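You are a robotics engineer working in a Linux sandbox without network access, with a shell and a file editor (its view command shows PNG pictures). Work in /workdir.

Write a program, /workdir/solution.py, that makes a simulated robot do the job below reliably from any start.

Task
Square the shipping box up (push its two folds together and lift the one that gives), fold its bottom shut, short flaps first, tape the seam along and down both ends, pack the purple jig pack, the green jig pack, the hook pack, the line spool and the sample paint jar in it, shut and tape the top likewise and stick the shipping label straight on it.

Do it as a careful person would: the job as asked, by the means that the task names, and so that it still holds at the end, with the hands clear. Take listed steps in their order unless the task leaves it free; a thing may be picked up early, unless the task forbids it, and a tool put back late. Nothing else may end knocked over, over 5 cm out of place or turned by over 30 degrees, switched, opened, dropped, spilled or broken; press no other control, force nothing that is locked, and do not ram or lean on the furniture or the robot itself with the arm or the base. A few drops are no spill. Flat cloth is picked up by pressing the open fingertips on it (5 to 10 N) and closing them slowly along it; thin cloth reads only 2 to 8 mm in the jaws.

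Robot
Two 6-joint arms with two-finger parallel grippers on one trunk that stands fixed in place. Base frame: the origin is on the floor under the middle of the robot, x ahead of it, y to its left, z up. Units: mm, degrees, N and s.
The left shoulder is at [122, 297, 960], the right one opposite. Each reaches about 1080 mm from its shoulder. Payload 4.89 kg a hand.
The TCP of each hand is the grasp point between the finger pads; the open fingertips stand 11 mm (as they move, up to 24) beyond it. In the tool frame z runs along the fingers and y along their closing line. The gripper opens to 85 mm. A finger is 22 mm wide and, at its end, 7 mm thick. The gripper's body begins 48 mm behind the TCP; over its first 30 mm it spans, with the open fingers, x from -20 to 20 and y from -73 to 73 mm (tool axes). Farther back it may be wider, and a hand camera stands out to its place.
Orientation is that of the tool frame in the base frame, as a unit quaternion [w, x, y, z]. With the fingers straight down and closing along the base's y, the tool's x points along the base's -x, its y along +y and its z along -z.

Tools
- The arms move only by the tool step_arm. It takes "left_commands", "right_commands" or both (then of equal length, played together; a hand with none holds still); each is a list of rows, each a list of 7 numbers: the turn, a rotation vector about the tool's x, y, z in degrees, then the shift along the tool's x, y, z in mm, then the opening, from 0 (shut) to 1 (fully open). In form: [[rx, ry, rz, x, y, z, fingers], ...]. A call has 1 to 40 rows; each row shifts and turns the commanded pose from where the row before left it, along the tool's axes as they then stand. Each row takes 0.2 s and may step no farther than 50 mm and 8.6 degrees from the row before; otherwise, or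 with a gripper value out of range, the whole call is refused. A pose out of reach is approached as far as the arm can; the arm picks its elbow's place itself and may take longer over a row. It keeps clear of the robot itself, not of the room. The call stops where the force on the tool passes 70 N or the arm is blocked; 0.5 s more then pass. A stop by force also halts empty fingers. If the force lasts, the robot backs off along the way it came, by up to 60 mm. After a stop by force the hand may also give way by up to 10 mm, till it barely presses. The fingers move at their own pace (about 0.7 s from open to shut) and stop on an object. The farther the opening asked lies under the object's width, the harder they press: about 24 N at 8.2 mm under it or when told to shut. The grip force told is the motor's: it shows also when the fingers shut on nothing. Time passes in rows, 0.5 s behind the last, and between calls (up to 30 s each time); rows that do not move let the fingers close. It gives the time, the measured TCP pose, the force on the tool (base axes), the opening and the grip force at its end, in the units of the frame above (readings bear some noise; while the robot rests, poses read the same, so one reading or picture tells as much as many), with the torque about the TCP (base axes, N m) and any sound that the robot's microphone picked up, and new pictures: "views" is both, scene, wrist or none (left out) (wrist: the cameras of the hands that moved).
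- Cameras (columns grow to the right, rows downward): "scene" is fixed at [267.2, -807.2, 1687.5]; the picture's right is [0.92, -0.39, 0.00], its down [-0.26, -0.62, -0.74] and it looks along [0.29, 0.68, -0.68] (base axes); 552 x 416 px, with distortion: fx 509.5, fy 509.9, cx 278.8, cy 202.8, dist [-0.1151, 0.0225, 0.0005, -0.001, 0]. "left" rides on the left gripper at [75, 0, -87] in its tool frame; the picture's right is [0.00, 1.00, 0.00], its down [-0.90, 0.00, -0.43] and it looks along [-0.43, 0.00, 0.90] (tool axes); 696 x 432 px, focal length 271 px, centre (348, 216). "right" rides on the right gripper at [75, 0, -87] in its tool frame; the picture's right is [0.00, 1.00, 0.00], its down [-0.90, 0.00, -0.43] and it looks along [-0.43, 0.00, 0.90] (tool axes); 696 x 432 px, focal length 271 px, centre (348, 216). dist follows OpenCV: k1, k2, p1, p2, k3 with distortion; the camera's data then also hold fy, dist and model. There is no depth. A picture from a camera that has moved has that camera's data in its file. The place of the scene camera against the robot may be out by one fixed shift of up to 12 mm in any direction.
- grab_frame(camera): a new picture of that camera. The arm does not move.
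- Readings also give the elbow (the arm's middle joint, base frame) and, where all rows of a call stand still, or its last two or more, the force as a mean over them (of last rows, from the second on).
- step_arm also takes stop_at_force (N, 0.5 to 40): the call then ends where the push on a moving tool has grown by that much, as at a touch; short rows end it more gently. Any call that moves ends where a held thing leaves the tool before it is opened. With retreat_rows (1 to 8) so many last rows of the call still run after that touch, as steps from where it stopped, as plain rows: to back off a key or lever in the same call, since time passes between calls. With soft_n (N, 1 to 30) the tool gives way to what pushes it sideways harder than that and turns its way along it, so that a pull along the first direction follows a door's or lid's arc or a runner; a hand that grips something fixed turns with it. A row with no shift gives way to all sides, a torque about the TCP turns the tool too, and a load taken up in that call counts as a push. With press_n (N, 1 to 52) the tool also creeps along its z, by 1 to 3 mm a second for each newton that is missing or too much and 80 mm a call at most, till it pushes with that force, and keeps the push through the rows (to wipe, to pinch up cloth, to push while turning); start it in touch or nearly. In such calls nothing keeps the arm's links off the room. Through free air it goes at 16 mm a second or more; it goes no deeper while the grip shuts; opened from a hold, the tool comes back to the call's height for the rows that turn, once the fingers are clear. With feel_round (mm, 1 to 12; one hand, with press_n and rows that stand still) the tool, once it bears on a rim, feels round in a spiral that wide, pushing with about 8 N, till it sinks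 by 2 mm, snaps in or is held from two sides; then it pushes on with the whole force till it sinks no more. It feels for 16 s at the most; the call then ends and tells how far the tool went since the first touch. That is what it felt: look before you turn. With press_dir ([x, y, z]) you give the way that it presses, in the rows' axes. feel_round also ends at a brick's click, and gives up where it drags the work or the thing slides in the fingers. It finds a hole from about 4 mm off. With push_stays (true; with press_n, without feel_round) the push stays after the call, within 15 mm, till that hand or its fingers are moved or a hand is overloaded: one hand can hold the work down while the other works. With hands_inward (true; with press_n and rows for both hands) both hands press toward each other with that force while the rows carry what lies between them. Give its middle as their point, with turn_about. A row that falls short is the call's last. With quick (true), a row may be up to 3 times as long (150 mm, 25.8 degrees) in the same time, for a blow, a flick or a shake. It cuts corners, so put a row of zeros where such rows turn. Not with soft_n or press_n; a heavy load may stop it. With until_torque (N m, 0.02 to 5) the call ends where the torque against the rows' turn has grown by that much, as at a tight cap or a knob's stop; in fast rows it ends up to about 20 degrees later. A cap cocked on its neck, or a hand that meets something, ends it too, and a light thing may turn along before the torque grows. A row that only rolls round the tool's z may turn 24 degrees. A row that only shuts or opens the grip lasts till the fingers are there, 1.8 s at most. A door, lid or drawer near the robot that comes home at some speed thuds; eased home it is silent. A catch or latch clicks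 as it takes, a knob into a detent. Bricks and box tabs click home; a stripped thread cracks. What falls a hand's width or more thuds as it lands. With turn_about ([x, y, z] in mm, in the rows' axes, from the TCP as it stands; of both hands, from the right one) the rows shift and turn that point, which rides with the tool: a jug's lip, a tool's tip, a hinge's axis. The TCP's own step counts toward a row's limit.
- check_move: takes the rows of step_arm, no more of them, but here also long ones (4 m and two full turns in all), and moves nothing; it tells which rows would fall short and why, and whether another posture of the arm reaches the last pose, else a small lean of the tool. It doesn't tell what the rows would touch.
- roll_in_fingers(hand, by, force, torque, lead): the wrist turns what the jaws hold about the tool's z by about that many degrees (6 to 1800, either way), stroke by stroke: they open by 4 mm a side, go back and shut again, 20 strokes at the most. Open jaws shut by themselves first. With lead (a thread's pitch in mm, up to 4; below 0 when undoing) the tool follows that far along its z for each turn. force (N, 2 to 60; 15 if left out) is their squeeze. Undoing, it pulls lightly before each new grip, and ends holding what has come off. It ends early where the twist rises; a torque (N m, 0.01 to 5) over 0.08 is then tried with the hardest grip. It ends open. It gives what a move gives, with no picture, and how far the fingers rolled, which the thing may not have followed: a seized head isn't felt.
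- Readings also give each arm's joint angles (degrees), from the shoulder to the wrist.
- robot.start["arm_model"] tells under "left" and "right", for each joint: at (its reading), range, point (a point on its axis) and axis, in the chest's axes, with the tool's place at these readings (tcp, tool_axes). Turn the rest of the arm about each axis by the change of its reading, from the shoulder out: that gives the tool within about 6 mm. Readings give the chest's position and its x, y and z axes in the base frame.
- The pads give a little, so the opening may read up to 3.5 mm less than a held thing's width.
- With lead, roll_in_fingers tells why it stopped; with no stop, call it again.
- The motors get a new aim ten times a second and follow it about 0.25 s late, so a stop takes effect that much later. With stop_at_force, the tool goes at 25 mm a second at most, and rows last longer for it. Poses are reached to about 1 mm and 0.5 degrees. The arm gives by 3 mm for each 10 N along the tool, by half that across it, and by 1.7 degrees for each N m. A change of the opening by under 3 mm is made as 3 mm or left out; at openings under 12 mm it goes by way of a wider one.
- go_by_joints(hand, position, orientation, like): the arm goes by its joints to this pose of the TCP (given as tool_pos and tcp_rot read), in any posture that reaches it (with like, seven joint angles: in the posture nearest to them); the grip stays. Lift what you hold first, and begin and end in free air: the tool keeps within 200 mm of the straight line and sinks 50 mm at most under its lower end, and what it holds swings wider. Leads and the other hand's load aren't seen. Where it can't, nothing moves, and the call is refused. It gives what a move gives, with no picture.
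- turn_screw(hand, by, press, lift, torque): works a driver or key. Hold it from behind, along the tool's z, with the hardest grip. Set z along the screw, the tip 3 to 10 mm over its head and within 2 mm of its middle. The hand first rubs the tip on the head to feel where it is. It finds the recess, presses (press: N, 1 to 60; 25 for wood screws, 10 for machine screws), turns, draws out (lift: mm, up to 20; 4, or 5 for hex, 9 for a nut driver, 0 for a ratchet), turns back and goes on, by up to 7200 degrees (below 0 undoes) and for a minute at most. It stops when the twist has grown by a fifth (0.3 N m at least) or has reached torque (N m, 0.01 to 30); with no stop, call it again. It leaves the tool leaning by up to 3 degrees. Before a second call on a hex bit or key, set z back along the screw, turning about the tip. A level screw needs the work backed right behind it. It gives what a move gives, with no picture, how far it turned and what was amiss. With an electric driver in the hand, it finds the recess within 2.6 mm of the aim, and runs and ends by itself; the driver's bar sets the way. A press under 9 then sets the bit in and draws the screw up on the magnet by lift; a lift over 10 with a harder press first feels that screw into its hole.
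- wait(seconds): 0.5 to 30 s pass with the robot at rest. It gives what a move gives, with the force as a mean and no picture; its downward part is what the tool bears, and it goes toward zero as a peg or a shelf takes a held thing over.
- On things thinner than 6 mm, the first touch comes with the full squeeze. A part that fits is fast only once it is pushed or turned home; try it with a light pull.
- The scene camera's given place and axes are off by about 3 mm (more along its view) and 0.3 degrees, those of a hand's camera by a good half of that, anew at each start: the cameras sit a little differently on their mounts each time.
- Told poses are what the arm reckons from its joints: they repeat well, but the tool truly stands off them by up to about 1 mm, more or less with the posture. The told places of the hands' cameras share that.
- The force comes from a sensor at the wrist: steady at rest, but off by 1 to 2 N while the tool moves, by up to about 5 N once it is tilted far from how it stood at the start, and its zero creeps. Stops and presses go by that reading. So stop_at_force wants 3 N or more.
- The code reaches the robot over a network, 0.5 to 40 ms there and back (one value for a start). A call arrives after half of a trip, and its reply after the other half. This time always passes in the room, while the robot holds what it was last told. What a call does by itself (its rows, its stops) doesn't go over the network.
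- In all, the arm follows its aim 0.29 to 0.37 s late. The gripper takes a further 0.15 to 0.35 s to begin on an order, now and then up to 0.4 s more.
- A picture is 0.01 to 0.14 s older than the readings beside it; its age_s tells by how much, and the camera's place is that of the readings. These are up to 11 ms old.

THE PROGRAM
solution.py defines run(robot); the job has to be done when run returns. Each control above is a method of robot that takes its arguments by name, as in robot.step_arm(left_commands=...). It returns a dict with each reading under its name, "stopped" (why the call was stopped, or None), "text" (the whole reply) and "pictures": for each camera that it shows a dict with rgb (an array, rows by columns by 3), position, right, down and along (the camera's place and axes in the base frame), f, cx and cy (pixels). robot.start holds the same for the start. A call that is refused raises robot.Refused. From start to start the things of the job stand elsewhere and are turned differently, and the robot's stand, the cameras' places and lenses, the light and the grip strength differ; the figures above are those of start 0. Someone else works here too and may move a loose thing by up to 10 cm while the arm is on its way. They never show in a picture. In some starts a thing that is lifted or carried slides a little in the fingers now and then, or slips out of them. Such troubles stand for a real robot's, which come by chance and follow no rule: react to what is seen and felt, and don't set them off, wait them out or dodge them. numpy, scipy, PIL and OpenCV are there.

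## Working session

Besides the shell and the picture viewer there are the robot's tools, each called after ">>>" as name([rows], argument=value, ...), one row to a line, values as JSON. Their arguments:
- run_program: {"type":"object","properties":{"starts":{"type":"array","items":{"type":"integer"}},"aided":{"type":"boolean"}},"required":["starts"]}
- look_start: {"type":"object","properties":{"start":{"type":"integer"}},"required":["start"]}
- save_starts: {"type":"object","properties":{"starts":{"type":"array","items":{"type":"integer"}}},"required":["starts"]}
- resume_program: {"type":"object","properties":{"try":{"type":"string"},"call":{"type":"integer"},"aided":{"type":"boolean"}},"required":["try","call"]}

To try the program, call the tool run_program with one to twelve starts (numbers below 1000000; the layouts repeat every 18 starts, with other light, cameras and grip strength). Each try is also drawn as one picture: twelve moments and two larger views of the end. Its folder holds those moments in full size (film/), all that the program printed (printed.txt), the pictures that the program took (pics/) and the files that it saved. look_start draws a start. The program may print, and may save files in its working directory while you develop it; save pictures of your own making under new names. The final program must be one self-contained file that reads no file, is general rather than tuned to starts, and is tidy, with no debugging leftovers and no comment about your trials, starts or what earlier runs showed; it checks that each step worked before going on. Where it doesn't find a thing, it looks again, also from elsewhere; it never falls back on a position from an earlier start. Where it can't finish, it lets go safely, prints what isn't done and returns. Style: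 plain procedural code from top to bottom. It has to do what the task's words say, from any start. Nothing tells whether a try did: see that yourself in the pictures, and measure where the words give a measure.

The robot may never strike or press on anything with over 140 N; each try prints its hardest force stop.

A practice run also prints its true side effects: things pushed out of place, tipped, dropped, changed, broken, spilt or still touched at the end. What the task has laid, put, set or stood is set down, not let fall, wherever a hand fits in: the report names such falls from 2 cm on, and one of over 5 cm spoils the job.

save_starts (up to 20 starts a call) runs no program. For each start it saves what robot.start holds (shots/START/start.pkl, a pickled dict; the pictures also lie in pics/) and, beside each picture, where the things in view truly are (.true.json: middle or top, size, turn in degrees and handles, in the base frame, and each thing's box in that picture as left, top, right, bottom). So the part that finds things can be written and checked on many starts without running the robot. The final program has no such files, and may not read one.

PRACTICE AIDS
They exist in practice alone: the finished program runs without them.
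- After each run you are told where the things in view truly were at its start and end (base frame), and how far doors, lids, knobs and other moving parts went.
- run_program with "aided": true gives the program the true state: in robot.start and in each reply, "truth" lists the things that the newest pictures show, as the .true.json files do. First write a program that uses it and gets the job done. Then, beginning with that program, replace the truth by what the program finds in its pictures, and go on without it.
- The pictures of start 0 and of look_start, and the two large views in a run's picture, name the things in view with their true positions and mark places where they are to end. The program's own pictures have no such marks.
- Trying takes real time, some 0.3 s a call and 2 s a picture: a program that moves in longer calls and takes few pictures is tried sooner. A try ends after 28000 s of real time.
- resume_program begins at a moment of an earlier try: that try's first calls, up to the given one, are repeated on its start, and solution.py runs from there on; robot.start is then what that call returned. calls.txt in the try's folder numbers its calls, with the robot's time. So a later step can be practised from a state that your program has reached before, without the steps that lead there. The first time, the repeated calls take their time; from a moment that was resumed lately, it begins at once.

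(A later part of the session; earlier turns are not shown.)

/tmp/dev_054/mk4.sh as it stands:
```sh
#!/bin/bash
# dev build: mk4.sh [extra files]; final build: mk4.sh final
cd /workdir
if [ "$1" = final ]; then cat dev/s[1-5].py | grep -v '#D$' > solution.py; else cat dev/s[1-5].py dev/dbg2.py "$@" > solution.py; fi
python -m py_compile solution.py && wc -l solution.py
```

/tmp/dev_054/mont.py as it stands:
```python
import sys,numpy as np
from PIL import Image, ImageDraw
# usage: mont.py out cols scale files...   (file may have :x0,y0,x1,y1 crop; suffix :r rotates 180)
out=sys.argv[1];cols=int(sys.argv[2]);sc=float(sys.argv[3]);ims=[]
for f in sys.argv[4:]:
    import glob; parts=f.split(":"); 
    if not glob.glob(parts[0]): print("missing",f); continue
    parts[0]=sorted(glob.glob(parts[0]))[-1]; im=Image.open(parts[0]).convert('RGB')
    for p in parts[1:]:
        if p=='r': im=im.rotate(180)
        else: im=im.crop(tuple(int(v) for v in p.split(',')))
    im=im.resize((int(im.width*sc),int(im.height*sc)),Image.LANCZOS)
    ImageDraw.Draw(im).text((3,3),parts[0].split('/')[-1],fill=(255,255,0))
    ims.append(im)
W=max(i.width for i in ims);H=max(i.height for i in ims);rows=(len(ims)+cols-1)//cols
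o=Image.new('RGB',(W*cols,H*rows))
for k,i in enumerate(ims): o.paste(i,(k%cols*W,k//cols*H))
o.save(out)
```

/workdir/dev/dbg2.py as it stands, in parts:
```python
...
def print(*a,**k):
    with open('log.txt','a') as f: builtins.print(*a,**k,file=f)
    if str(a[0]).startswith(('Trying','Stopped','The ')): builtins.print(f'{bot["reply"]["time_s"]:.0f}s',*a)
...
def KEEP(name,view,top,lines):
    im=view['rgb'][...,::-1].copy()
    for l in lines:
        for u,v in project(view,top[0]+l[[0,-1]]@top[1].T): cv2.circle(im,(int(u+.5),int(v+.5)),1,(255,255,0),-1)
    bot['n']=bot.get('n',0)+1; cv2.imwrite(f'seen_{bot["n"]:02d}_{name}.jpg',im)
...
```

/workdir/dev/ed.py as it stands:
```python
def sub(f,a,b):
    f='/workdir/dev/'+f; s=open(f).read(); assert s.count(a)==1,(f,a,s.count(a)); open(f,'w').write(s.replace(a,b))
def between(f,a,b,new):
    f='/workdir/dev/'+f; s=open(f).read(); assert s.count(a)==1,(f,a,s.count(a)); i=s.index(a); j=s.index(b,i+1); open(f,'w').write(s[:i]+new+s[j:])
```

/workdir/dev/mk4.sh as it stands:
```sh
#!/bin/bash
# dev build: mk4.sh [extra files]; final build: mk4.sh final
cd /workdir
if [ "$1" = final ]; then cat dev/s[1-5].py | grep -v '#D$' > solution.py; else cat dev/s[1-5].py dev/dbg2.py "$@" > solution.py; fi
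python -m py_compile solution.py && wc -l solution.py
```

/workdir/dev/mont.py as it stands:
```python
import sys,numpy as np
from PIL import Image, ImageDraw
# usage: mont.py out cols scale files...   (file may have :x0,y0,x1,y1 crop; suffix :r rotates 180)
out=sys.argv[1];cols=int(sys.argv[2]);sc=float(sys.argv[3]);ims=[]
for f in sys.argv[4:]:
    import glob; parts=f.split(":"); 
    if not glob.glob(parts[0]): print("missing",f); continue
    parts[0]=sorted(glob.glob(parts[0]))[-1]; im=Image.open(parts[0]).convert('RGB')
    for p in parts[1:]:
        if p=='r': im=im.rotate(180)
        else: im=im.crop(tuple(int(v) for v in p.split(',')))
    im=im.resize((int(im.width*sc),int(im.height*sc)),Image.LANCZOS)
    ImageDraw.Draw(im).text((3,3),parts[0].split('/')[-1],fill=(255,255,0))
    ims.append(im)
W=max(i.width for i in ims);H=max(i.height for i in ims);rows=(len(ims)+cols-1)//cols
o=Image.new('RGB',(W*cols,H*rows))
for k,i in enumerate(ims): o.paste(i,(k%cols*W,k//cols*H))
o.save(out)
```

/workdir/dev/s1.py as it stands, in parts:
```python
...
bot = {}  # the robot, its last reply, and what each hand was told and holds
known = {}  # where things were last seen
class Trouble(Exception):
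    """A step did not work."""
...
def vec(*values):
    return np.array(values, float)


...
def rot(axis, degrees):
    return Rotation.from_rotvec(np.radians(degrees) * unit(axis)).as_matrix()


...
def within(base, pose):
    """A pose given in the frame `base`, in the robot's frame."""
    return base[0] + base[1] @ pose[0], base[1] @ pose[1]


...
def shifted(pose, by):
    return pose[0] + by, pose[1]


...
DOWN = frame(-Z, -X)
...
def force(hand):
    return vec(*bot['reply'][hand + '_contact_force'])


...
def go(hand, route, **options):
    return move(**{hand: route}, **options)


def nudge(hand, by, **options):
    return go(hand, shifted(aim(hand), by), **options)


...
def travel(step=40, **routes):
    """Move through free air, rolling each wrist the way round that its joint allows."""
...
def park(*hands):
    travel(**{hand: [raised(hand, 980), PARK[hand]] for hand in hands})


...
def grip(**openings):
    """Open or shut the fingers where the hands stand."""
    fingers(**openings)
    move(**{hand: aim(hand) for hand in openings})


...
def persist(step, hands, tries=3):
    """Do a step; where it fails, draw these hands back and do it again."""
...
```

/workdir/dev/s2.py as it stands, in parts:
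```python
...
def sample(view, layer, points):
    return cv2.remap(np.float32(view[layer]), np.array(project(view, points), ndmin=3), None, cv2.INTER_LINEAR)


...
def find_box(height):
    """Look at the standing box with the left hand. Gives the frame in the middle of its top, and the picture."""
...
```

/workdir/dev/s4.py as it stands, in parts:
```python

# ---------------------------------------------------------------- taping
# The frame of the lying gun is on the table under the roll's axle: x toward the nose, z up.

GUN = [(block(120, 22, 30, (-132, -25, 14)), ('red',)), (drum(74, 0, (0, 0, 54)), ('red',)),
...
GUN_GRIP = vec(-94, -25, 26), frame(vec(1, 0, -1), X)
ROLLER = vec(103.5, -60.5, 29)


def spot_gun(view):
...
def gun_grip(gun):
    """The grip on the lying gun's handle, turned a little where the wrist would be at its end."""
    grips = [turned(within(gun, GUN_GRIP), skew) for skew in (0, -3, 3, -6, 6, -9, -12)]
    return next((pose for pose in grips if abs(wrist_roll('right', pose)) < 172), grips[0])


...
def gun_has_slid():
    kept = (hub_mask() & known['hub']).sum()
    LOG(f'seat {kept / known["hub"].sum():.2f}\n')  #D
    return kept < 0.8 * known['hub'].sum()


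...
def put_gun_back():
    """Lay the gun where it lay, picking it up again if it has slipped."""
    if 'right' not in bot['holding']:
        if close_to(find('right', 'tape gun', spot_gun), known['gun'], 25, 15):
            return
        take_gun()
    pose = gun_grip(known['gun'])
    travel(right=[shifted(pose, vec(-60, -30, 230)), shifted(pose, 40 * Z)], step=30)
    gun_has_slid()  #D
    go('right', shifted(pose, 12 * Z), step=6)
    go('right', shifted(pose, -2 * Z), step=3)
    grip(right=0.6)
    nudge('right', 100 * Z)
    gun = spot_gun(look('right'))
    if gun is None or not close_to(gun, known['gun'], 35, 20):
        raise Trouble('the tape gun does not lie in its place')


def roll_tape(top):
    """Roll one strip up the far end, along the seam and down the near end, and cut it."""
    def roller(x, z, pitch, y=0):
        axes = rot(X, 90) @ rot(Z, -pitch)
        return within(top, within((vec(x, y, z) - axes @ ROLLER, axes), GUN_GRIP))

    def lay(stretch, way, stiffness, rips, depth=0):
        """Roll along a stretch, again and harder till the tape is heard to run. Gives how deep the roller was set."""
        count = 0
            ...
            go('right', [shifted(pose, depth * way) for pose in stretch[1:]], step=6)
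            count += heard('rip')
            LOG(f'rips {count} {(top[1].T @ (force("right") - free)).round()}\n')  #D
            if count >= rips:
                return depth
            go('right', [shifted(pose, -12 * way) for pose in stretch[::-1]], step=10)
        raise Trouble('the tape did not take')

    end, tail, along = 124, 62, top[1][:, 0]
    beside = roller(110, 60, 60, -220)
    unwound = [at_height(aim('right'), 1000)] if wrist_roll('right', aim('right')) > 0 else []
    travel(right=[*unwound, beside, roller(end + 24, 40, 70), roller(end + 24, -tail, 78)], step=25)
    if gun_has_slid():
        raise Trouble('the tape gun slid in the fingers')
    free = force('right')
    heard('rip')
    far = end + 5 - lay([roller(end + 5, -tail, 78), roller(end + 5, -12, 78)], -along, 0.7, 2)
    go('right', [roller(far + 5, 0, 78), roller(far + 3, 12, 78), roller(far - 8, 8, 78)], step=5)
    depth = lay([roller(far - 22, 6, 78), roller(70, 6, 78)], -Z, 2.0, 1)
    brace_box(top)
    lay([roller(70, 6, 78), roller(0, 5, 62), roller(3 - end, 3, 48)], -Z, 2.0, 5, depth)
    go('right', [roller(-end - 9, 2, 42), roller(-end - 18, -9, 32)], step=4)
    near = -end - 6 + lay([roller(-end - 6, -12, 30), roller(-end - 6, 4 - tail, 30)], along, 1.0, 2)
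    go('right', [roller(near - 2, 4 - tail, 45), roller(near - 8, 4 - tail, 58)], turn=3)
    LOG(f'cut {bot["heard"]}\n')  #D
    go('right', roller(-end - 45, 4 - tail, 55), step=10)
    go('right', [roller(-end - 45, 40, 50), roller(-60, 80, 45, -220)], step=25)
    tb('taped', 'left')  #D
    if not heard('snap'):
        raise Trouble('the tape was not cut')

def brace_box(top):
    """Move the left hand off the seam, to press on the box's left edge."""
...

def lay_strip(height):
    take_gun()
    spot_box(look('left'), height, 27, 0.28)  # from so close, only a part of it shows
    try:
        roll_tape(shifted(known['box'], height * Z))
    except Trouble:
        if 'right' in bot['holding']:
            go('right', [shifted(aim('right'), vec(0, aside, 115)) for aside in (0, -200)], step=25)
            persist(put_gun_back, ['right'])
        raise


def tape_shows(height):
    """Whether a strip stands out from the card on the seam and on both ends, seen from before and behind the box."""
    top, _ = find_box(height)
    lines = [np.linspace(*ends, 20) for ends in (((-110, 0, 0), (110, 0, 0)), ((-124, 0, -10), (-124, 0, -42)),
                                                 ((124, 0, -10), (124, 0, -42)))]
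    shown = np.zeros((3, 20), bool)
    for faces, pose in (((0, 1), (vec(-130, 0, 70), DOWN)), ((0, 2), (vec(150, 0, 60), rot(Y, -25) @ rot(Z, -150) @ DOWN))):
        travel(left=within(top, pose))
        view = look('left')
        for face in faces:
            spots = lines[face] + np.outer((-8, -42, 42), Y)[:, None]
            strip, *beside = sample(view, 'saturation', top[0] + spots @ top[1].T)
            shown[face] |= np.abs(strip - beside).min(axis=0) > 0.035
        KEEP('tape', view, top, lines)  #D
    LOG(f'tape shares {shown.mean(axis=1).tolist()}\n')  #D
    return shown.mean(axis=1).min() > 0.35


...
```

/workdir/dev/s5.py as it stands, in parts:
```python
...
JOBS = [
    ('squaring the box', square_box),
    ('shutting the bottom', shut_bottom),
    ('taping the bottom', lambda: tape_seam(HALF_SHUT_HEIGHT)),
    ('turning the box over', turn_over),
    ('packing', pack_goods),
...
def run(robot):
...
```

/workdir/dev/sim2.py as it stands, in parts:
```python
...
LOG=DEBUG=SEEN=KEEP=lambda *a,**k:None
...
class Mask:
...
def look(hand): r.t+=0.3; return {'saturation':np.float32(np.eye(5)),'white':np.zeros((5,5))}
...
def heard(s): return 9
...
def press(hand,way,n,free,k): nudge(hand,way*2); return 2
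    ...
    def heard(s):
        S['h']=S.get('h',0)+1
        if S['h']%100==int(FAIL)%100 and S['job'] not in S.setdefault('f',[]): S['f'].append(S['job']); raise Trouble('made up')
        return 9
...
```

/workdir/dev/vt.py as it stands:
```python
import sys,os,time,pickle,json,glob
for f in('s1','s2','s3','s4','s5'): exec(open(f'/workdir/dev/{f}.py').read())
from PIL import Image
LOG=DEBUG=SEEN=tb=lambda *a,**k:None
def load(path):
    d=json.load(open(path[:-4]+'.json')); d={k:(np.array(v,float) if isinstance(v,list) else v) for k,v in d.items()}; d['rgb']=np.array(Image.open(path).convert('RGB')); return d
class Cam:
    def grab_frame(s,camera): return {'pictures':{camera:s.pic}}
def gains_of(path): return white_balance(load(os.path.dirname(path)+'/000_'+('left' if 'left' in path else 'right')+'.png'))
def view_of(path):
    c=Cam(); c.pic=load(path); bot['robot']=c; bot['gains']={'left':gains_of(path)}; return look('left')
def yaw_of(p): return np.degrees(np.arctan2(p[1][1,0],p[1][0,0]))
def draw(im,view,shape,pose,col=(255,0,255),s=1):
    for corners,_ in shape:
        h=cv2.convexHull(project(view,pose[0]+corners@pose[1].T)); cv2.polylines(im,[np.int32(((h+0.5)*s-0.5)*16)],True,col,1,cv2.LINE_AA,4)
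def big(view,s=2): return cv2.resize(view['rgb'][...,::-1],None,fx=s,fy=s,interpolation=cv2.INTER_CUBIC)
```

```bash
cd /workdir && python - <<'E'
from PIL import Image
p='runs/071_start560/pics/'
a=Image.open(p+'136_scene.png').crop((170,100,400,300)).resize((690,600),Image.LANCZOS)
b=Image.open(p+'144_scene.png').crop((170,100,400,300)).resize((690,600),Image.LANCZOS)
c=Image.open(p+'137_right.png'); d=Image.open(p+'146_left.png')
m=Image.new('RGB',(1392,1032)); m.paste(a,(0,0)); m.paste(b,(696,0)); m.paste(c,(0,600)); m.paste(d,(696,600)); m.save('/tmp/m.png')
E
```

```text
(no output)
```

View /tmp/m.png

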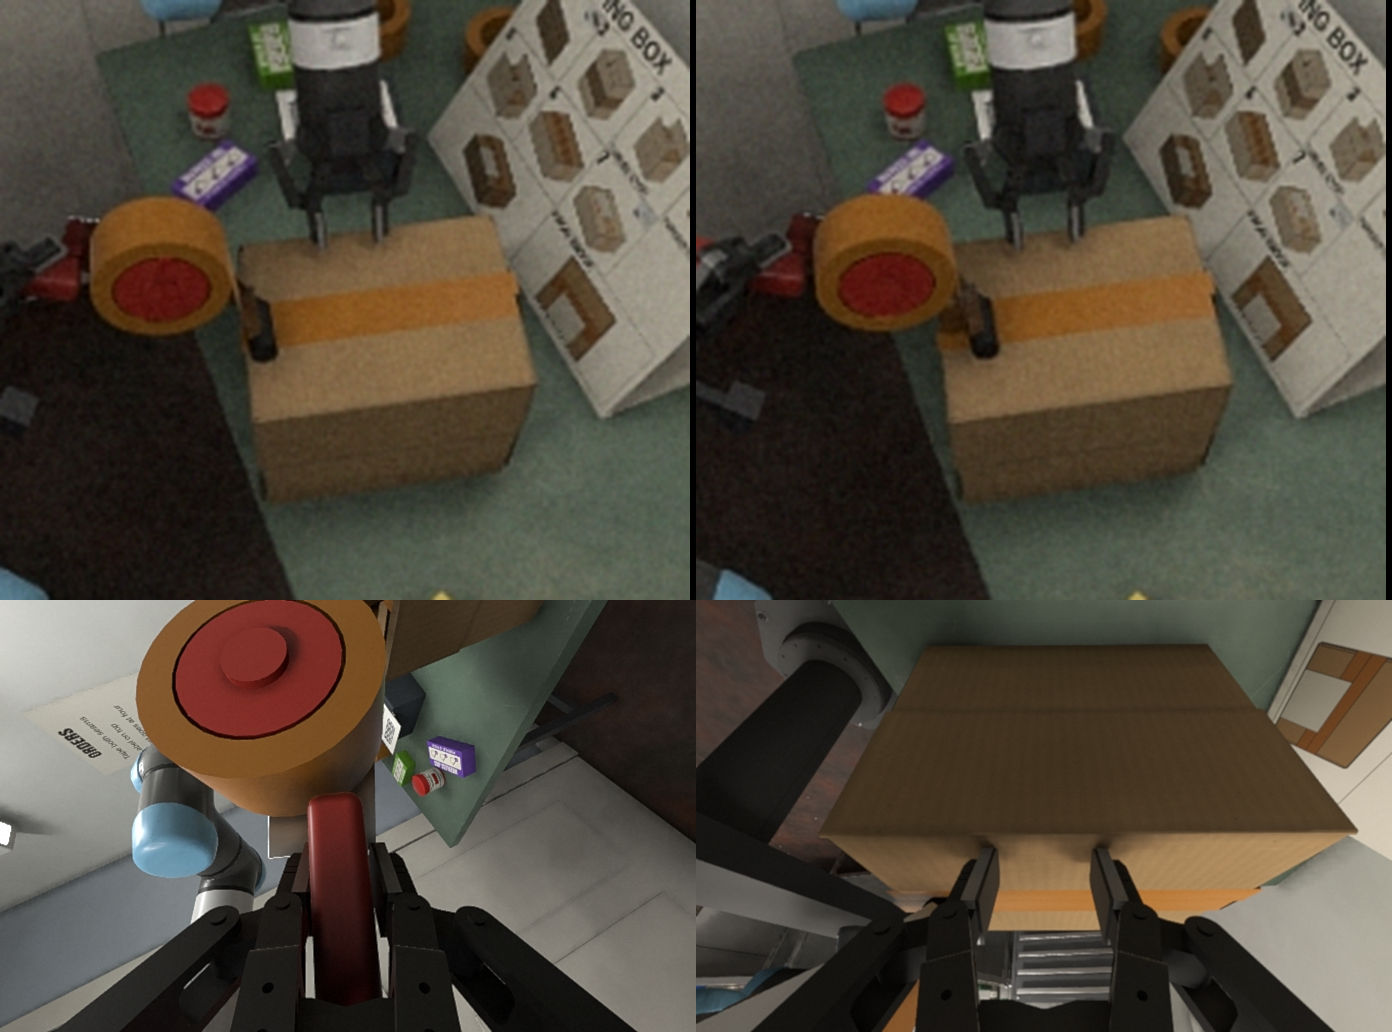

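```bash
cd /workdir && python - <<'E'
import glob,re
for f in sorted(glob.glob('runs/06[4-9]*/log.txt')+glob.glob('runs/07*/log.txt')):
    L=open(f).read().split('\n'); job=None
    for i,l in enumerate(L):
        if l.startswith('=='): job=l.split()[1]
        if job in('2','6') and 'box inside' in l:
            r=[x for x in L[i+1:i+14] if 'rips' in x or '@' in x]
            nxt=[x for x in L[i+1:i+4] if 'rips' in x]
            if nxt:
                j=next((k for k in range(i+1,min(len(L),i+30)) if L[k].startswith(('cut','Trying','Stopped'))),None)
                blk=[x for x in L[i+1:j] if 'rips' in x] if j else []
                print(f[5:17],job,l[11:50],'|',nxt[0][:58],'|| near',blk[-1][:60] if blk else '', len(blk))
E
```

```text
064_start11/ 2  0.41 [742. 120.] -11 err [ 4. -2.] 0.1 | 1.7@0.0 6.8@6.0 rips 1 [ 4. -0. -1.] || near 5.0@0.0 5.7@3.0 6.2@5.3 7.0@7.1 rips 3 [-6.  1. -2.] 5
064_start11/ 6  0.36 [748. 124.] -13 err [-1.  1.] -0. | 3.3@0.0 7.4@6.0 rips 3 [ 5. -1. -0.] || near 2.1@0.0 7.1@5.9 rips 3 [-6.  0.  0.] 4
064_start14/ 2  0.44 [740. 118.] -11 err [ 3. -3.] -0. | 5.4@0.0 5.5@3.8 7.6@7.4 rips 1 [ 5. -0. -1.] || near 7.7@0.0 rips 2 [-7.  1.  2.] 5
064_start14/ 6  0.39 [748. 120.] -13] | 5.1@0.0 5.9@4.2 10.3@7.1 rips 3 [ 7.  0. -1.] || near 4.6@0.0 7.6@3.4 rips 3 [-7.  1.  1.] 4
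064_start3/l 2  0.45 [738. 119.] -11 err [-0. -1.] 0.7 | 5.1@0.0 7.2@4.2 rips 1 [ 5.  1. -0.] || near 3.4@0.0 6.0@4.6 7.7@6.6 rips 2 [-6.  1.  1.] 5
064_start3/l 6  0.46 [745. 123.] -11 err [-6.  1.] -0. | 2.8@0.0 6.3@6.0 9.1@8.4 rips 3 [ 5. -1. -1.] || near 5.7@0.0 7.9@2.3 rips 4 [-7.  0.  0.] 4
064_start9/l 2  0.51 [742. 123.] -12 err [2. 0.] -0.5] | 4.1@0.0 8.2@5.5 rips 1 [ 4. -0. -0.] || near 8.0@0.0 rips 2 [-9. -2.  1.] 5
064_start9/l 6  0.46 [746. 122.] -13 err [-4.  0.] -0. | 3.2@0.0 4.9@6.0 8.6@10.4 rips 3 [ 5.  1. -2.] || near 9.7@0.0 rips 3 [-9. -0.  0.] 4
065_start199 2  0.42 [738. 118.] -11 err [ 2. -3.] 0.0 | 3.9@0.0 9.4@5.9 rips 1 [ 5.  0. -2.] || near 5.0@0.0 6.7@3.0 7.0@4.3 rips 3 [-7.  1.  1.] 5
065_start199 6  0.36 [745. 117.] -12 err [-5. -3.] -0. | 3.7@0.0 6.0@6.0 9.0@8.8 rips 4 [ 5.  1. -1.] || near 3.8@0.0 7.3@4.2 rips 4 [-6. -0.  1.] 4
065_start200 2  0.53 [741. 121.] -10 err [3. 1.] 0.5] | 3.0@0.0 7.6@6.0 rips 1 [ 5. -0. -1.] || near 8.8@0.0 rips 2 [-8. -2. -1.] 5
065_start200 6  0.46 [749. 124.] -11 err [-2.  1.] -0. | 3.6@0.0 4.9@6.0 6.2@10.4 8.5@13.0 rips 3 [ 7. -0. -1.] || near 9.5@0.0 rips 4 [-7. -3. -2.] 4
065_start204 2  0.50 [742. 123.] -11 err [ 2. -1.] -0. | 4.6@0.0 7.2@4.8 rips 2 [ 4. -0. -1.] || near 4.4@0.0 6.3@3.6 6.6@5.3 8.6@6.7 rips 3 [-6. -1. -0.] 4
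065_start204 6  0.40 [749. 123.] -11 err [-3.  1.] -0. | 2.8@0.0 4.5@6.0 7.3@11.0 rips 3 [ 5. -0. -2.] || near 5.4@0.0 6.9@2.6 rips 3 [-6. -1.  0.] 4
065_start205 2  0.45 [738. 118.] -11 err [ 2. -2.] 0.2 | 5.0@0.0 5.4@4.3 9.2@8.1 rips 1 [ 6. -0. -1.] || near 6.1@0.0 6.3@1.9 7.4@3.6 rips 2 [-6.  1.  1.] 5
065_start205 6  0.39 [745. 123.] -10 err [-4.  2.] 2.2 | 3.4@0.0 6.9@6.0 rips 4 [ 5.  0. -1.] || near 6.6@0.0 7.3@1.4 rips 3 [-7.  1.  2.] 4
065_start208 2  0.52 [740. 121.] -10 err [ 4. -0.] 0.2 | 3.7@0.0 5.5@6.0 8.4@9.5 rips 1 [ 5.  1. -1.] || near 7.4@0.0 rips 2 [-6. -0.  2.] 5
065_start208 6  0.45 [751. 123.] -12 err [-2.  0.] -0. | 3.7@0.0 4.8@6.0 8.3@10.6 rips 3 [ 5.  1. -1.] || near 8.3@0.0 rips 4 [-7. -1.  2.] 4
065_start214 2  0.53 [740. 116.] -11 err [ 3. -2.] 0.3 | 2.7@0.0 6.5@6.0 9.2@8.1 rips 1 [ 4. -1. -1.] || near 6.6@0.0 7.0@1.4 rips 2 [-6.  0. -1.] 5
065_start214 6  0.39 [747. 119.] -12 err [-4. -0.] -0. | 3.9@0.0 5.0@5.8 10.0@10.1 rips 4 [ 7.  1. -2.] || near 6.2@0.0 8.0@1.8 rips 3 [-7. -0. -0.] 4
067_start540 2  0.54 [746. 117.] -11] | 1.2@0.0 6.4@6.0 7.2@8.3 rips 1 [ 4.  0. -1.] || near 9.3@0.0 rips 3 [-10.  -1.   0.] 5
067_start540 6  0.46 [754. 118.] -12] | 1.2@0.0 4.7@6.0 7.5@10.7 rips 3 [ 6.  1. -1.] || near 10.8@0.0 6.5@-2.8 8.8@-1.9 rips 3 [-9. -1.  0.] 4
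067_start544 2  0.55 [746. 122.] -11] | 4.6@0.0 8.8@4.9 rips 2 [ 6. -0. -1.] || near 3.4@0.0 5.9@4.6 6.4@6.8 6.2@8.3 7.4@10.1 rips 2 [-7. -0.  3. 4
067_start544 6  0.50 [748. 122.] -12] | 4.2@0.0 5.3@5.5 7.0@9.3 rips 3 [ 7. -1. -1.] || near 5.2@0.0 7.7@2.8 rips 3 [-6. -2.  2.] 4
067_start545 2  0.49 [744. 127.] -11] | 3.3@0.0 6.1@6.0 7.4@8.7 rips 2 [ 4. -1. -1.] || near 5.8@0.0 6.6@2.2 7.0@3.6 rips 3 [-7. -1.  0.] 4
067_start545 6  0.42 [748. 124.] -12] | 4.6@0.0 5.2@4.9 6.0@8.9 8.0@11.7 rips 3 [ 7.  0. -2.] || near 6.3@0.0 6.8@1.7 rips 3 [-6. -1.  1.] 4
067_start548 2  0.56 [743. 121.] -11] | 4.9@0.0 8.4@4.4 rips 2 [ 5. -0. -1.] || near 7.0@0.0 rips 2 [-6.  1.  0.] 4
067_start548 6  0.44 [748. 124.] -12] | 3.4@0.0 5.7@6.0 7.2@9.3 rips 3 [ 5.  1. -1.] || near 6.7@0.0 7.0@1.3 rips 3 [-7.  0.  1.] 4
067_start553 2  0.51 [742. 118.] -9] | 4.3@0.0 7.2@5.2 rips 2 [ 4. -0. -1.] || near 7.1@0.0 rips 2 [-6. -0.  0.] 4
067_start553 6  0.45 [746. 121.] -12] | 3.3@0.0 4.9@6.0 8.9@10.4 rips 3 [ 5.  0. -1.] || near 7.3@0.0 rips 3 [-6. -1.  0.] 4
067_start557 2  0.43 [742. 121.] -11] | 5.6@0.0 6.3@3.5 8.1@5.9 rips 1 [ 5. -0. -1.] || near 7.1@0.0 rips 2 [-6. -0. -0.] 5
067_start557 6  0.41 [747. 124.] -13] | 3.9@0.0 6.3@5.9 8.5@8.3 rips 3 [ 7. -1. -1.] || near 8.3@0.0 rips 3 [-7. -1.  1.] 4
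069_start552 2  0.39 [738. 116.] -11] | 5.7@0.0 6.5@3.4 8.3@5.5 rips 1 [ 6.  0. -1.] || near 7.1@0.0 rips 2 [-7. -0.  1.] 5
069_start552 6  0.38 [746. 117.] -12] | 4.6@0.0 4.8@4.9 9.4@9.4 rips 3 [ 6. -1. -1.] || near 7.7@0.0 rips 3 [-6. -1.  1.] 4
069_start555 2  0.48 [745. 115.] -16] | 2.9@0.0 7.2@6.0 rips 1 [ 4. -0. -2.] || near 6.8@0.0 rips 2 [-5.  0.  1.] 5
069_start555 6  0.43 [747. 122.] -13] | 3.5@0.0 5.2@6.0 9.3@10.0 rips 4 [ 5. -1. -1.] || near 7.6@0.0 rips 3 [-8. -0.  2.] 4
069_start559 2  0.47 [742. 120.] -11] | 3.0@0.0 7.6@6.0 rips 1 [ 5. -1. -1.] || near 7.3@0.0 rips 2 [-7.  0.  0.] 5
069_start559 6  0.40 [747. 121.] -11] | 2.5@0.0 4.4@6.0 9.3@11.2 rips 4 [ 5.  0. -0.] || near 7.8@0.0 rips 3 [-7. -0.  0.] 4
069_start560 2  0.56 [743. 119.] -13] | 2.9@0.0 5.2@6.0 7.9@10.0 rips 1 [ 3. -0. -2.] || near 11.6@0.0 8.6@-1.8 rips 7 [ 0. -0.  5.] 4
069_start560 2  0.38 [739. 115.] -13] | 3.1@0.0 5.9@6.0 7.9@9.0 rips 2 [ 4. -0. -1.] || near 9.0@0.0 10.6@1.5 rips 0 [ 0. -1.  7.] 5
069_start560 2  0.40 [737. 116.] -12] | 4.4@0.0 7.9@5.2 rips 2 [ 4. -0. -1.] || near 10.4@0.0 rips 0 [ 0. -0.  8.] 5
069_start560 2  0.39 [737. 116.] -13] | 4.0@0.0 7.1@5.7 rips 1 [ 4. -0. -1.] || near 10.4@0.0 rips 0 [ 1. -0.  8.] 6
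069_start564 2  0.52 [741. 120.] -10] | 4.2@0.0 7.9@5.4 rips 1 [ 5. -1. -2.] || near 6.3@0.0 6.7@1.7 7.6@3.0 rips 2 [-7. -1.  1.] 5
069_start564 6  0.44 [748. 121.] -12] | 4.8@0.0 5.4@4.6 7.3@8.3 rips 3 [ 7.  0. -0.] || near 3.3@0.0 8.0@4.7 rips 3 [-8. -1.  2.] 4
069_start565 2  0.50 [742. 129.] -11] | 4.6@0.0 6.8@4.8 rips 2 [ 4. -0. -1.] || near 4.4@0.0 5.0@3.6 6.8@6.6 7.8@7.8 rips 2 [-7.  1.  0.] 4
069_start565 6  0.49 [749. 128.] -12] | 4.1@0.0 5.6@5.6 6.8@9.1 rips 3 [ 6.  0. -1.] || near 5.7@0.0 6.5@2.3 6.8@3.8 7.8@5.0 rips 4 [-7.  0.  1.] 4
069_start574 2  0.42 [740. 118.] -11] | 5.4@0.0 8.0@3.7 rips 1 [ 5. -0. -0.] || near 6.6@0.0 6.8@1.4 rips 2 [-7. -3.  3.] 5
069_start574 6  0.44 [737. 122.] -12] | 4.7@0.0 6.2@4.7 6.7@7.3 8.6@9.1 rips 3 [ 6. -0. -2.] || near 8.3@0.0 rips 3 [-6. -2.  2.] 4
071_start560 2  0.55 [745. 123.] -12 err [ 7. -1.] -0. | 3.0@0.0 4.8@6.0 8.6@10.6 rips 1 [ 4. -1. -2.] || near  0
071_start578 2  0.56 [741. 122.] -11 err [ 3. -0.] -0. | 4.1@0.0 7.5@5.6 rips 1 [ 5.  0. -0.] || near 7.4@0.0 rips 2 [-7.  0.  2.] 5
```

```bash
cd /workdir && grep -H "tape shares" runs/06[5-9]*/log.txt runs/07*/log.txt | sed 's/runs.//; s/.log.txt:tape shares//' | tr '\n' ' '; echo; grep "rips\|^cut" runs/069_start559/log.txt | cut -c1-120; ls runs/069_start559/*tape.jpg; python dev/mont.py /tmp/m.png 2 1 runs/069_start559/*tape.jpg
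```

```text
065_start199 [0.9, 1.0, 1.0] 065_start199 [0.95, 1.0, 0.8] 065_start200 [0.9, 1.0, 1.0] 065_start200 [0.85, 1.0, 0.85] 065_start204 [1.0, 1.0, 1.0] 065_start204 [0.95, 1.0, 1.0] 065_start205 [0.95, 1.0, 1.0] 065_start205 [0.9, 1.0, 0.85] 065_start208 [0.9, 1.0, 1.0] 065_start208 [0.85, 1.0, 1.0] 065_start214 [0.85, 1.0, 1.0] 065_start214 [0.85, 1.0, 1.0] 067_start540 [0.95, 1.0, 1.0] 067_start540 [1.0, 1.0, 1.0] 067_start544 [0.95, 1.0, 1.0] 067_start544 [0.9, 1.0, 0.95] 067_start545 [0.95, 1.0, 0.9] 067_start545 [0.85, 1.0, 0.95] 067_start548 [0.95, 1.0, 1.0] 067_start548 [0.9, 1.0, 0.95] 067_start553 [0.85, 1.0, 1.0] 067_start553 [0.9, 1.0, 1.0] 067_start557 [0.95, 1.0, 1.0] 067_start557 [0.95, 1.0, 0.95] 069_start552 [0.95, 1.0, 1.0] 069_start552 [0.9, 1.0, 0.85] 069_start555 [0.85, 1.0, 1.0] 069_start555 [0.85, 1.0, 1.0] 069_start559 [0.9, 1.0, 1.0] 069_start559 [0.9, 1.0, 0.85] 069_start564 [0.9, 1.0, 1.0] 069_start564 [0.9, 1.0, 0.9] 069_start565 [0.95, 1.0, 0.6] 069_start565 [0.9, 1.0, 0.95] 069_start574 [0.9, 1.0, 1.0] 069_start574 [0.9, 1.0, 0.95] 071_start578 [0.9, 1.0, 1.0] 
3.0@0.0 7.6@6.0 rips 1 [ 5. -1. -1.]
7.5@0.0 10.4@3.5 rips 2 [ 5. -0. -0.]
12.4@0.0 9.8@-2.2 rips 2 [ 1. -1.  9.]
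11.3@0.0 9.5@-1.7 rips 7 [ 0. -0.  6.]
7.3@0.0 rips 2 [-7.  0.  0.]
cut heard: snap
2.5@0.0 4.4@6.0 9.3@11.2 rips 4 [ 5.  0. -0.]
12.5@0.0 9.0@-2.2 rips 2 [ 1.  0. 10.]
9.4@0.0 rips 7 [ 0. -1.  6.]
7.8@0.0 rips 3 [-7. -0.  0.]
cut heard: snap
runs/069_start559/seen_09_tape.jpg
runs/069_start559/seen_10_tape.jpg
runs/069_start559/seen_29_tape.jpg
runs/069_start559/seen_30_tape.jpg
```

View /tmp/m.png

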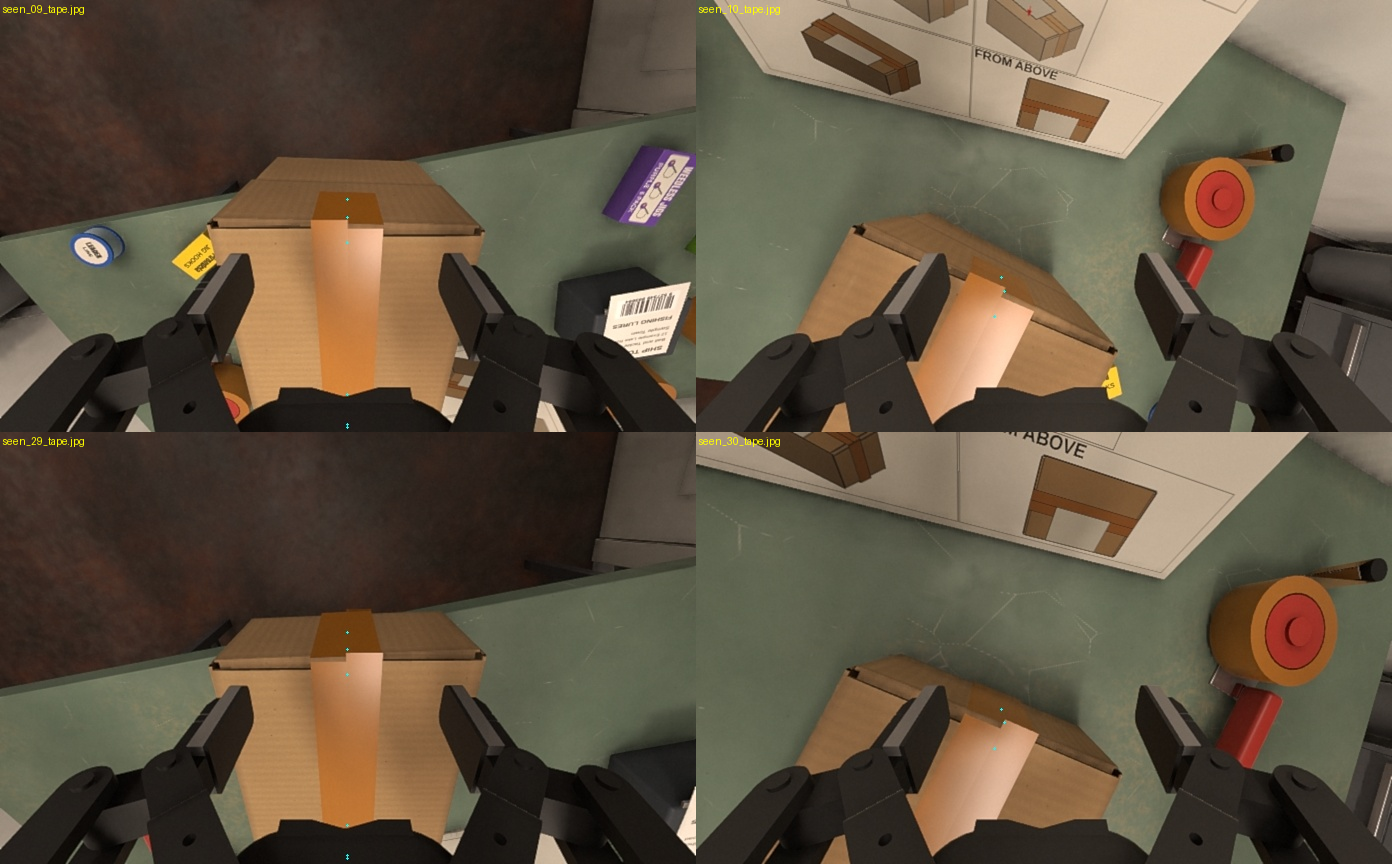

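```bash
cd /workdir && python - <<'E'
exec(open('dev/ed.py').read())
between('s4.py',"    pose = gun_grip(known['gun'])\n    travel(right=[shifted(pose, vec(-60","    grip(right=0.6)\n    nudge('right', 100","""    pose = gun_grip(known['gun'])
    travel(right=[shifted(pose, vec(-60, -30, 230)), shifted(pose, 130 * Z)], step=30)
    if not gun_has_slid():
        travel(right=shifted(pose, 25 * Z), step=25)
    go('right', shifted(pose, -2 * Z), step=4, stop_at_force=12)
""")
between('s4.py',"def roll_tape(top):","    end, tail, along",'''def roll_tape(top, rips):
    """Roll one strip up the far end, along the seam and down the near end, and cut it."""
    def roller(x, z, pitch, y=0):
        axes = rot(X, 90) @ rot(Z, -pitch)
        return within(top, within((vec(x, y, z) - axes @ ROLLER, axes), GUN_GRIP))

    def lay(part, stretch, way, stiffness, depth=0):
        """Roll along a stretch, again and harder till the tape is heard to run. Gives how deep the roller was set."""
        for newtons in (8, 10, 12):
            go('right', shifted(stretch[0], depth * way), step=5)
            depth += press('right', way, newtons, free, stiffness)
            go('right', [shifted(pose, depth * way) for pose in stretch[1:]], step=6)
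            rips[part] -= heard('rip')
            LOG(f'rips {part} {rips[part]} {(top[1].T @ (force("right") - free)).round()}\\n')  #D
            if rips[part] <= 0:
                return depth
            go('right', [shifted(pose, -12 * way) for pose in stretch[::-1]], step=10)
        raise Trouble(f'the tape did not take on the {part}')

''')
sub('s4.py',"lay([roller(end + 5, -tail, 78), roller(end + 5, -12, 78)], -along, 0.7, 2)","lay('far end', [roller(end + 5, -tail, 78), roller(end + 5, -12, 78)], -along, 0.7)")
sub('s4.py',"lay([roller(far - 22, 6, 78), roller(70, 6, 78)], -Z, 2.0, 1)","lay('far edge', [roller(far - 22, 6, 78), roller(70, 6, 78)], -Z, 2.0)")
sub('s4.py',"lay([roller(70, 6, 78), roller(0, 5, 62), roller(3 - end, 3, 48)], -Z, 2.0, 5, depth)","lay('seam', [roller(70, 6, 78), roller(0, 5, 62), roller(3 - end, 3, 48)], -Z, 2.0, depth)")
sub('s4.py',"[roller(-end - 9, 2, 42), roller(-end - 18, -9, 32)]","[roller(-end - 14, 5, 44), roller(-end - 26, 0, 38), roller(-end - 22, -12, 32)]")
sub('s4.py',"lay([roller(-end - 6, -12, 30), roller(-end - 6, 4 - tail, 30)], along, 1.0, 2)","lay('near end', [roller(-end - 6, -12, 30), roller(-end - 6, 4 - tail, 30)], along, 1.0)")
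sub('s4.py',"def lay_strip(height):","def lay_strip(height, rips):")
sub('s4.py',"roll_tape(shifted(known['box'], height * Z))","roll_tape(shifted(known['box'], height * Z), rips)")
sub('s4.py',"ROLLER = vec(103.5, -60.5, 29)\n","ROLLER = vec(103.5, -60.5, 29)\nRIPS = {'far end': 2, 'far edge': 1, 'seam': 5, 'near end': 2}  # how often the tape is heard on each bare stretch, at least\n")
between('s4.py',"def tape_shows(height):","\n\n# ------",'''def bare_stretches(height):
    """Where no strip stands out from the card, seen from before and from behind the box."""
    top, _ = find_box(height)
    lines = {'seam': np.linspace((-110, 0, 0), (110, 0, 0), 20), 'near end': np.linspace((-124, 0, -10), (-124, 0, -42), 20),
             'far end': np.linspace((124, 0, -10), (124, 0, -42), 20)}
    shown = dict.fromkeys(lines, False)
    for end, pose in (('near end', (vec(-130, 0, 70), DOWN)), ('far end', (vec(150, 0, 60), rot(Y, -25) @ rot(Z, -150) @ DOWN))):
        travel(left=within(top, pose))
        view = look('left')
        for part in ('seam', end):
            spots = lines[part] + np.outer((-8, -42, 42), Y)[:, None]
            strip, *beside = sample(view, 'saturation', top[0] + spots @ top[1].T)
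            shown[part] |= np.abs(strip - beside).min(axis=0) > 0.035
        KEEP('tape', view, top, lines.values())  #D
    LOG(f'tape shares {[s.mean() for s in shown.values()]}\\n'.replace('np.float64', ''))  #D
    return [part for part in lines if shown[part].mean() < 0.35]


def tape_seam(height):
    """Tape the flaps that the left hand holds shut, and put the gun back."""
    known.pop('gun', None)
    rips = dict(RIPS)
    for attempt in range(2):
        if attempt:
            print('Trying again, as the tape does not show all along.')
            brace_box(shifted(known['box'], height * Z))
        persist(lambda: lay_strip(height, rips), ['right'], 4)
        nudge('left', 60 * Z)
        persist(put_gun_back, ['right'], 4)
        park('right')
        bare = bare_stretches(height)
        if not bare:
            return
        rips.update({part: RIPS[part] for part in bare})
    raise Trouble(f'no tape shows on the {" and the ".join(bare)}')
''')
E
grep -n "tape_shows\|roll_tape\|lay_strip\|heard" dev/sim2.py dev/vreg.py dev/vt.py; cat dev/sim2.py | sed -n 1,101p
```

```text
dev/sim2.py:43:def heard(s): return 9
dev/sim2.py:59:    def heard(s):
import sys,re,os
exec(open('/workdir/dev/fake.py').read())
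src=''.join(open(f'/workdir/dev/s{i}.py').read() for i in range(1,6))
src=src.replace('squeeze(fold) < 15','False').replace('squeeze(box) - free < 4','False').replace('held - squeeze(goal) < 3','False')
exec(src)
LAY=pickle.load(open('/workdir/dev/layouts.pkl','rb'))
def plate(a,b,c):
    u,v=b-a,c-a; return (a+(u+v)/2,np.column_stack([unit(u),unit(v),unit(np.cross(u,v))])),V(np.linalg.norm(u)/2,np.linalg.norm(v)/2,2)
def standing(box,h,short=0,long=0,hollow=False):
    top=shifted(box,h*Z); W=lambda p:top[0]+top[1]@p
    o=[((box[0]+V(0,0,h/2-2),box[1]),V(124,94,h/2-2))]
    if hollow: o=[(within(box,(V(s*122,0,h/2),np.eye(3))),V(2,94,h/2)) for s in(1,-1)]+[(within(box,(V(0,s*92,h/2),np.eye(3))),V(124,2,h/2)) for s in(1,-1)]
    for s in(1,-1):
        o.append(plate(*[W(on_flap(s*X,short,r_,al,0)) for r_,al in((0,-88),(0,88),(86,-88))]))
        o.append(plate(*[W(on_flap(s*Y,long,r_,al,0)) for r_,al in((0,-120),(0,120),(90,-120))]))
    return o
def lying(th):
    up=184*V(0,-cos(th),sin(th)); a=LYING[0]+V(-136,4,3); L=272*X; b=a-244*Y
    return [plate(a,a+L,a+up),plate(b,b+L,b+up),plate(a+up,a+up+L,b+up)]
def gunpts():
    P=[seg(V(-153,-16,0),V(-45,-16,0),14)]+[seg(V(39+36*np.cos(a),9+36*np.sin(a),-8),V(39+36*np.cos(a),9+36*np.sin(a),8),18) for a in np.arange(0,6.28,0.5)]+[seg(V(90,-30,w),V(142.5,-51.5,w),11) for w in(-18,0,18)]+[seg(V(90,0,w),V(131,-25,w),6) for w in(-22,0,22)]
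    P=np.vstack(P); P[:,:3]+=V(-39,-9,29)
    return place(relative(GUN_GRIP,(V(0,0,0),np.eye(3))),P)
LOG=DEBUG=SEEN=KEEP=lambda *a,**k:None
lab=lambda tag:tb(tag)
class Mask:
    def __getitem__(s,k): return np.ones(20,bool)
def look(hand): r.t+=0.3; return {'saturation':np.float32(np.eye(5)),'white':np.zeros((5,5))}
def spot_box(*a): return True
def project(view,p):
    o=np.zeros((*p.shape[:-1],2),np.float32); o[1:,...,0]=2; return o
def match(view,shape,guess,*a): return 0.9,guess
def spot_flat_box(view,guess=None,span=0):
    x,y,a=L['flat']; f=on_table(x,y,a); return shifted(f,f[1]@(-210*Y))
def spot_gun(view):
    x,y,a=L['gun']; g=on_table(x,y,a); return shifted(g,g[1]@vec(39,9,0))
def slide_aside(hand,thing,size,side):
    print('slide',S['k'],side.round()); p=thing[0]-28*unit(side*(X+Y)); L[S['k']]=(p[0],p[1],L[S['k']][2])
def spot_good(view,name):
    k=S['k']=[k for k in L if k in name][0]; return on_table(*L[k]),np.ptp(GOODS[name][2][0][0],axis=0)
def spot_label(view): x,y,a=L['label']; return on_table(x,y,a+90)
def blobs(view,c,z): return [known['box'][0]]
def heard(s): return 9
def RESUMED(): return True
def shows_in_box(*a): return 999
def press(hand,way,n,free,k): nudge(hand,way*2); return 2
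def pinch(hand,what,width=4,opening=0):
    grip(**{hand:width/85})
    if 'gun' in what: r.extra['right']=gunpts()
    r.carry=what
_f=fingers
def fingers(**o):
    _f(**o)
    for h in o: r.extra.pop(h,None)
def hub_mask(): return 0
def gun_has_slid(): return False
FAIL=os.environ.get('FAIL')
if FAIL:
    def heard(s):
        S['h']=S.get('h',0)+1
        if S['h']%100==int(FAIL)%100 and S['job'] not in S.setdefault('f',[]): S['f'].append(S['job']); raise Trouble('made up')
        return 9
def loose():
    f=on_table(*L['label'][:2],L['label'][2]+90)
    return [(shifted(f,74*Z),V(65,46,1)),(shifted(f,f[1]@V(18,0,37)),V(59,60,37)),((V(1040,170,900),rot(Y,25)),V(2,200,170))]
def tb(tag,*a):
    J=S['job']; W=WORKPLACE; h=184 if J<3 else 95
    ob={'open':lambda:lying(40),'gripped':lambda:[],'stands':lambda:standing(STANDING,184),'folding':lambda:standing(STANDING,184,100),'creased':lambda:standing(STANDING,184,81),
     'taken':lambda:[],'pre':lambda:standing(W,h,90),'held':lambda:standing(W,h,90),'gripA':lambda:standing(W,h,90,80),'flat':lambda:standing(W,h,90,90),'squeeze':lambda:[],'over':lambda:standing(W,95,0,0,True)}
    if tag in ob: r.obst=ob[tag]()+loose()
    S['tag']=tag
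def SKIP(n):
    S['job']=n; S['h']=0; S['tag']=''; S['t'].append(round(r.t))
    if n==5: r.obst=standing(WORKPLACE,95)+loose()
    if n==7: r.obst=standing(WORKPLACE,95,90,90)
    return False
LIM=dict(goods=6,DL=14,DR=14,aa=66,ah=40,hh=15,q5=15,q3=5,q6=3,q4=5,tab=-3,ob=8,self=-26,body=20)
class F2(Fake):
    def state(s):
        d,k=Fake.state(s)
        if S['job']<4:
            G=[(shifted(on_table(*L[n]),z/2*Z),V(a/2,b/2,z/2)) for n,(a,b,z) in dict(purple=(95,50,28),green=(95,50,28),hook=(70,42,24),spool=(50,50,24),jar=(46,46,55)).items()]
            for h in s.T:
                P=place(s.T[h],np.vstack([hand_pts(s.op[h])]+([s.extra[h]] if h in s.extra else []))); d['goods'+h[0]]=min(boxdist(P,*g) for g in G)
        return d,k
    def step_arm(s,**k):
        n0=len(s.log); rep=Fake.step_arm(s,**k); f=sys._getframe(1)
        while f.f_code.co_name in('move','go','travel','nudge','grip','park','both','<lambda>','find','press'): f=f.f_back
        where=f'{S["job"]}:{f.f_code.co_name}:{src.splitlines()[f.f_lineno-1].strip()[:50]}'
        for n in s.log[-1]:
            v=min(d[n] for d in s.log[n0:] if n in d)
            if v<LIM.get(n,LIM.get(n[:-1])): BAD.setdefault(where,{}).setdefault(n,{}); BAD[where][n][s.num]=min(BAD[where][n].get(s.num,999),round(v))
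        return rep
BAD={}
for num in (list(map(int,sys.argv[1:])) or range(18)):
    r=F2(num,False); r.num=num; L=LAY[num]; S={'t':[]}; known.clear(); r.obst=loose(); run(r); print(num,S['t'],round(r.t),r.n)
for w,d in BAD.items():
    if w.split(":")[1] in("lay","brace_box","crease_short_flaps") or "go('right', [roller" in w: d={n:v for n,v in d.items() if not n.startswith("ob")}
    if not d: continue
    print(w)
    for n,v in d.items(): print('     ',n,v if len(v)<7 else f'{len(v)}x min {min(v.values())}@{min(v,key=v.get)} max {max(v.values())}')
```

```bash
cd /workdir && timeout 550 python dev/sim2.py 2 2>&1 | cut -c1-150 | head -60; cat > dev/x2.py <<'E'
JOBS[3:]=[]
_go=go
def go(hand,route,**o):
    # first attempt: break off in the middle of the seam (start with odd left y) or at the near end
    import sys
    f=sys._getframe(1)
    if f.f_code.co_name=='lay' and not bot.get('broke') and isinstance(route,list) and o.get('step')==6:
        part=f.f_locals['part']; mode=int(bot['robot'].start['left_tool_pos'][1]*10)%3
        if mode==0 and part=='seam':
            _go(hand,route[:1],**o); f.f_locals['rips'][part]-=heard('rip'); bot['broke']=1; raise Trouble('made up in the seam')
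        if mode==1 and part=='near end': bot['broke']=1; raise Trouble('made up at the near end')
        if mode==2 and part=='far edge': bot['broke']=1; raise Trouble('made up at the far edge')
    return _go(hand,route,**o)
E
python - <<'E'
import pickle,glob
for n in range(18):
    try:
        s=pickle.load(open(f'/workdir/shots/{n}/start.pkl','rb')); print(n,s['left_tool_pos'],int(s['left_tool_pos'][1]*10)%3,end='; ')
    except Exception as e: print(n,e)
E
head -1 runs/071_start560/trace.txt
```

```text
The box is packed, taped and labelled.
2 [0, 81, 143, 234, 270, 425, 466, 557] 636 261
0:open_tube:go('right', [under_wall(LYING, 36, 250), shifted(u
      obr {2: 6}
0:take_short_flap:travel(**{hand: [shifted(before, 70 * Z), before]}
      ah {2: 39}
2:brace_box:nudge('left', 45 * Z)
      ah {2: 34}
2:roll_tape:go('right', roller(-end - 45, 4 - tail, 55), step=
      obr {2: -4}
5:fold_short_flaps:move(left=[on_far_flap(top, min(a, 25 + a / 2)) fo
      obr {2: 7}
5:fold_short_flaps:go('left', [on_far_flap(top, a) for a in steps(71,
      obr {2: 7}
6:brace_box:nudge('left', 45 * Z)
      ah {2: 34}
6:roll_tape:go('right', roller(-end - 45, 4 - tail, 55), step=
      obr {2: -4}
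7:stick_label:travel(right=[shifted(hold(60), vec(0, -120, 60)),
      obr {2: 5}
0 [587.5, 534.7, 995.2] 1; 1 [515.5, 615.3, 1008.5] 0; 2 [620.4, 516.5, 1097.2] 2; 3 [598.2, 532.4, 1006.1] 2; 4 [469.4, 370.4, 1089.7] 2; 5 [502.6, 469.8, 1057.8] 0; 6 [488.5, 466.4, 1020.7] 2; 7 [594.5, 504.1, 1059.4] 1; 8 [456.7, 501.7, 1049.2] 1; 9 [511.8, 468.8, 1094.7] 2; 10 [465.1, 387.8, 1028.1] 2; 11 [579.3, 476.9, 1051.6] 2; 12 [550.8, 536.1, 1000.7] 0; 13 [525.6, 578.0, 1001.0] 2; 14 [511.2, 471.8, 1039.4] 2; 15 [454.8, 459.3, 1008.6] 0; 16 [458.6, 458.3, 1010.2] 2; 17 [476.0, 483.8, 1076.7] 2; 2.1 square_box:577 | [572,461,1018] d[0.1,-0.2,0.0] a0.0 F[0,0,-1] T0.0 o85.2 g0 | [600,-220,1080] d[-0.3,-0.1,0.3] a0.3 F[0,0,0] T0.1 o85.2 g0 
```

```bash
cd /workdir && dev/mk4.sh dev/x2.py
```

```text
1331 solution.py
```

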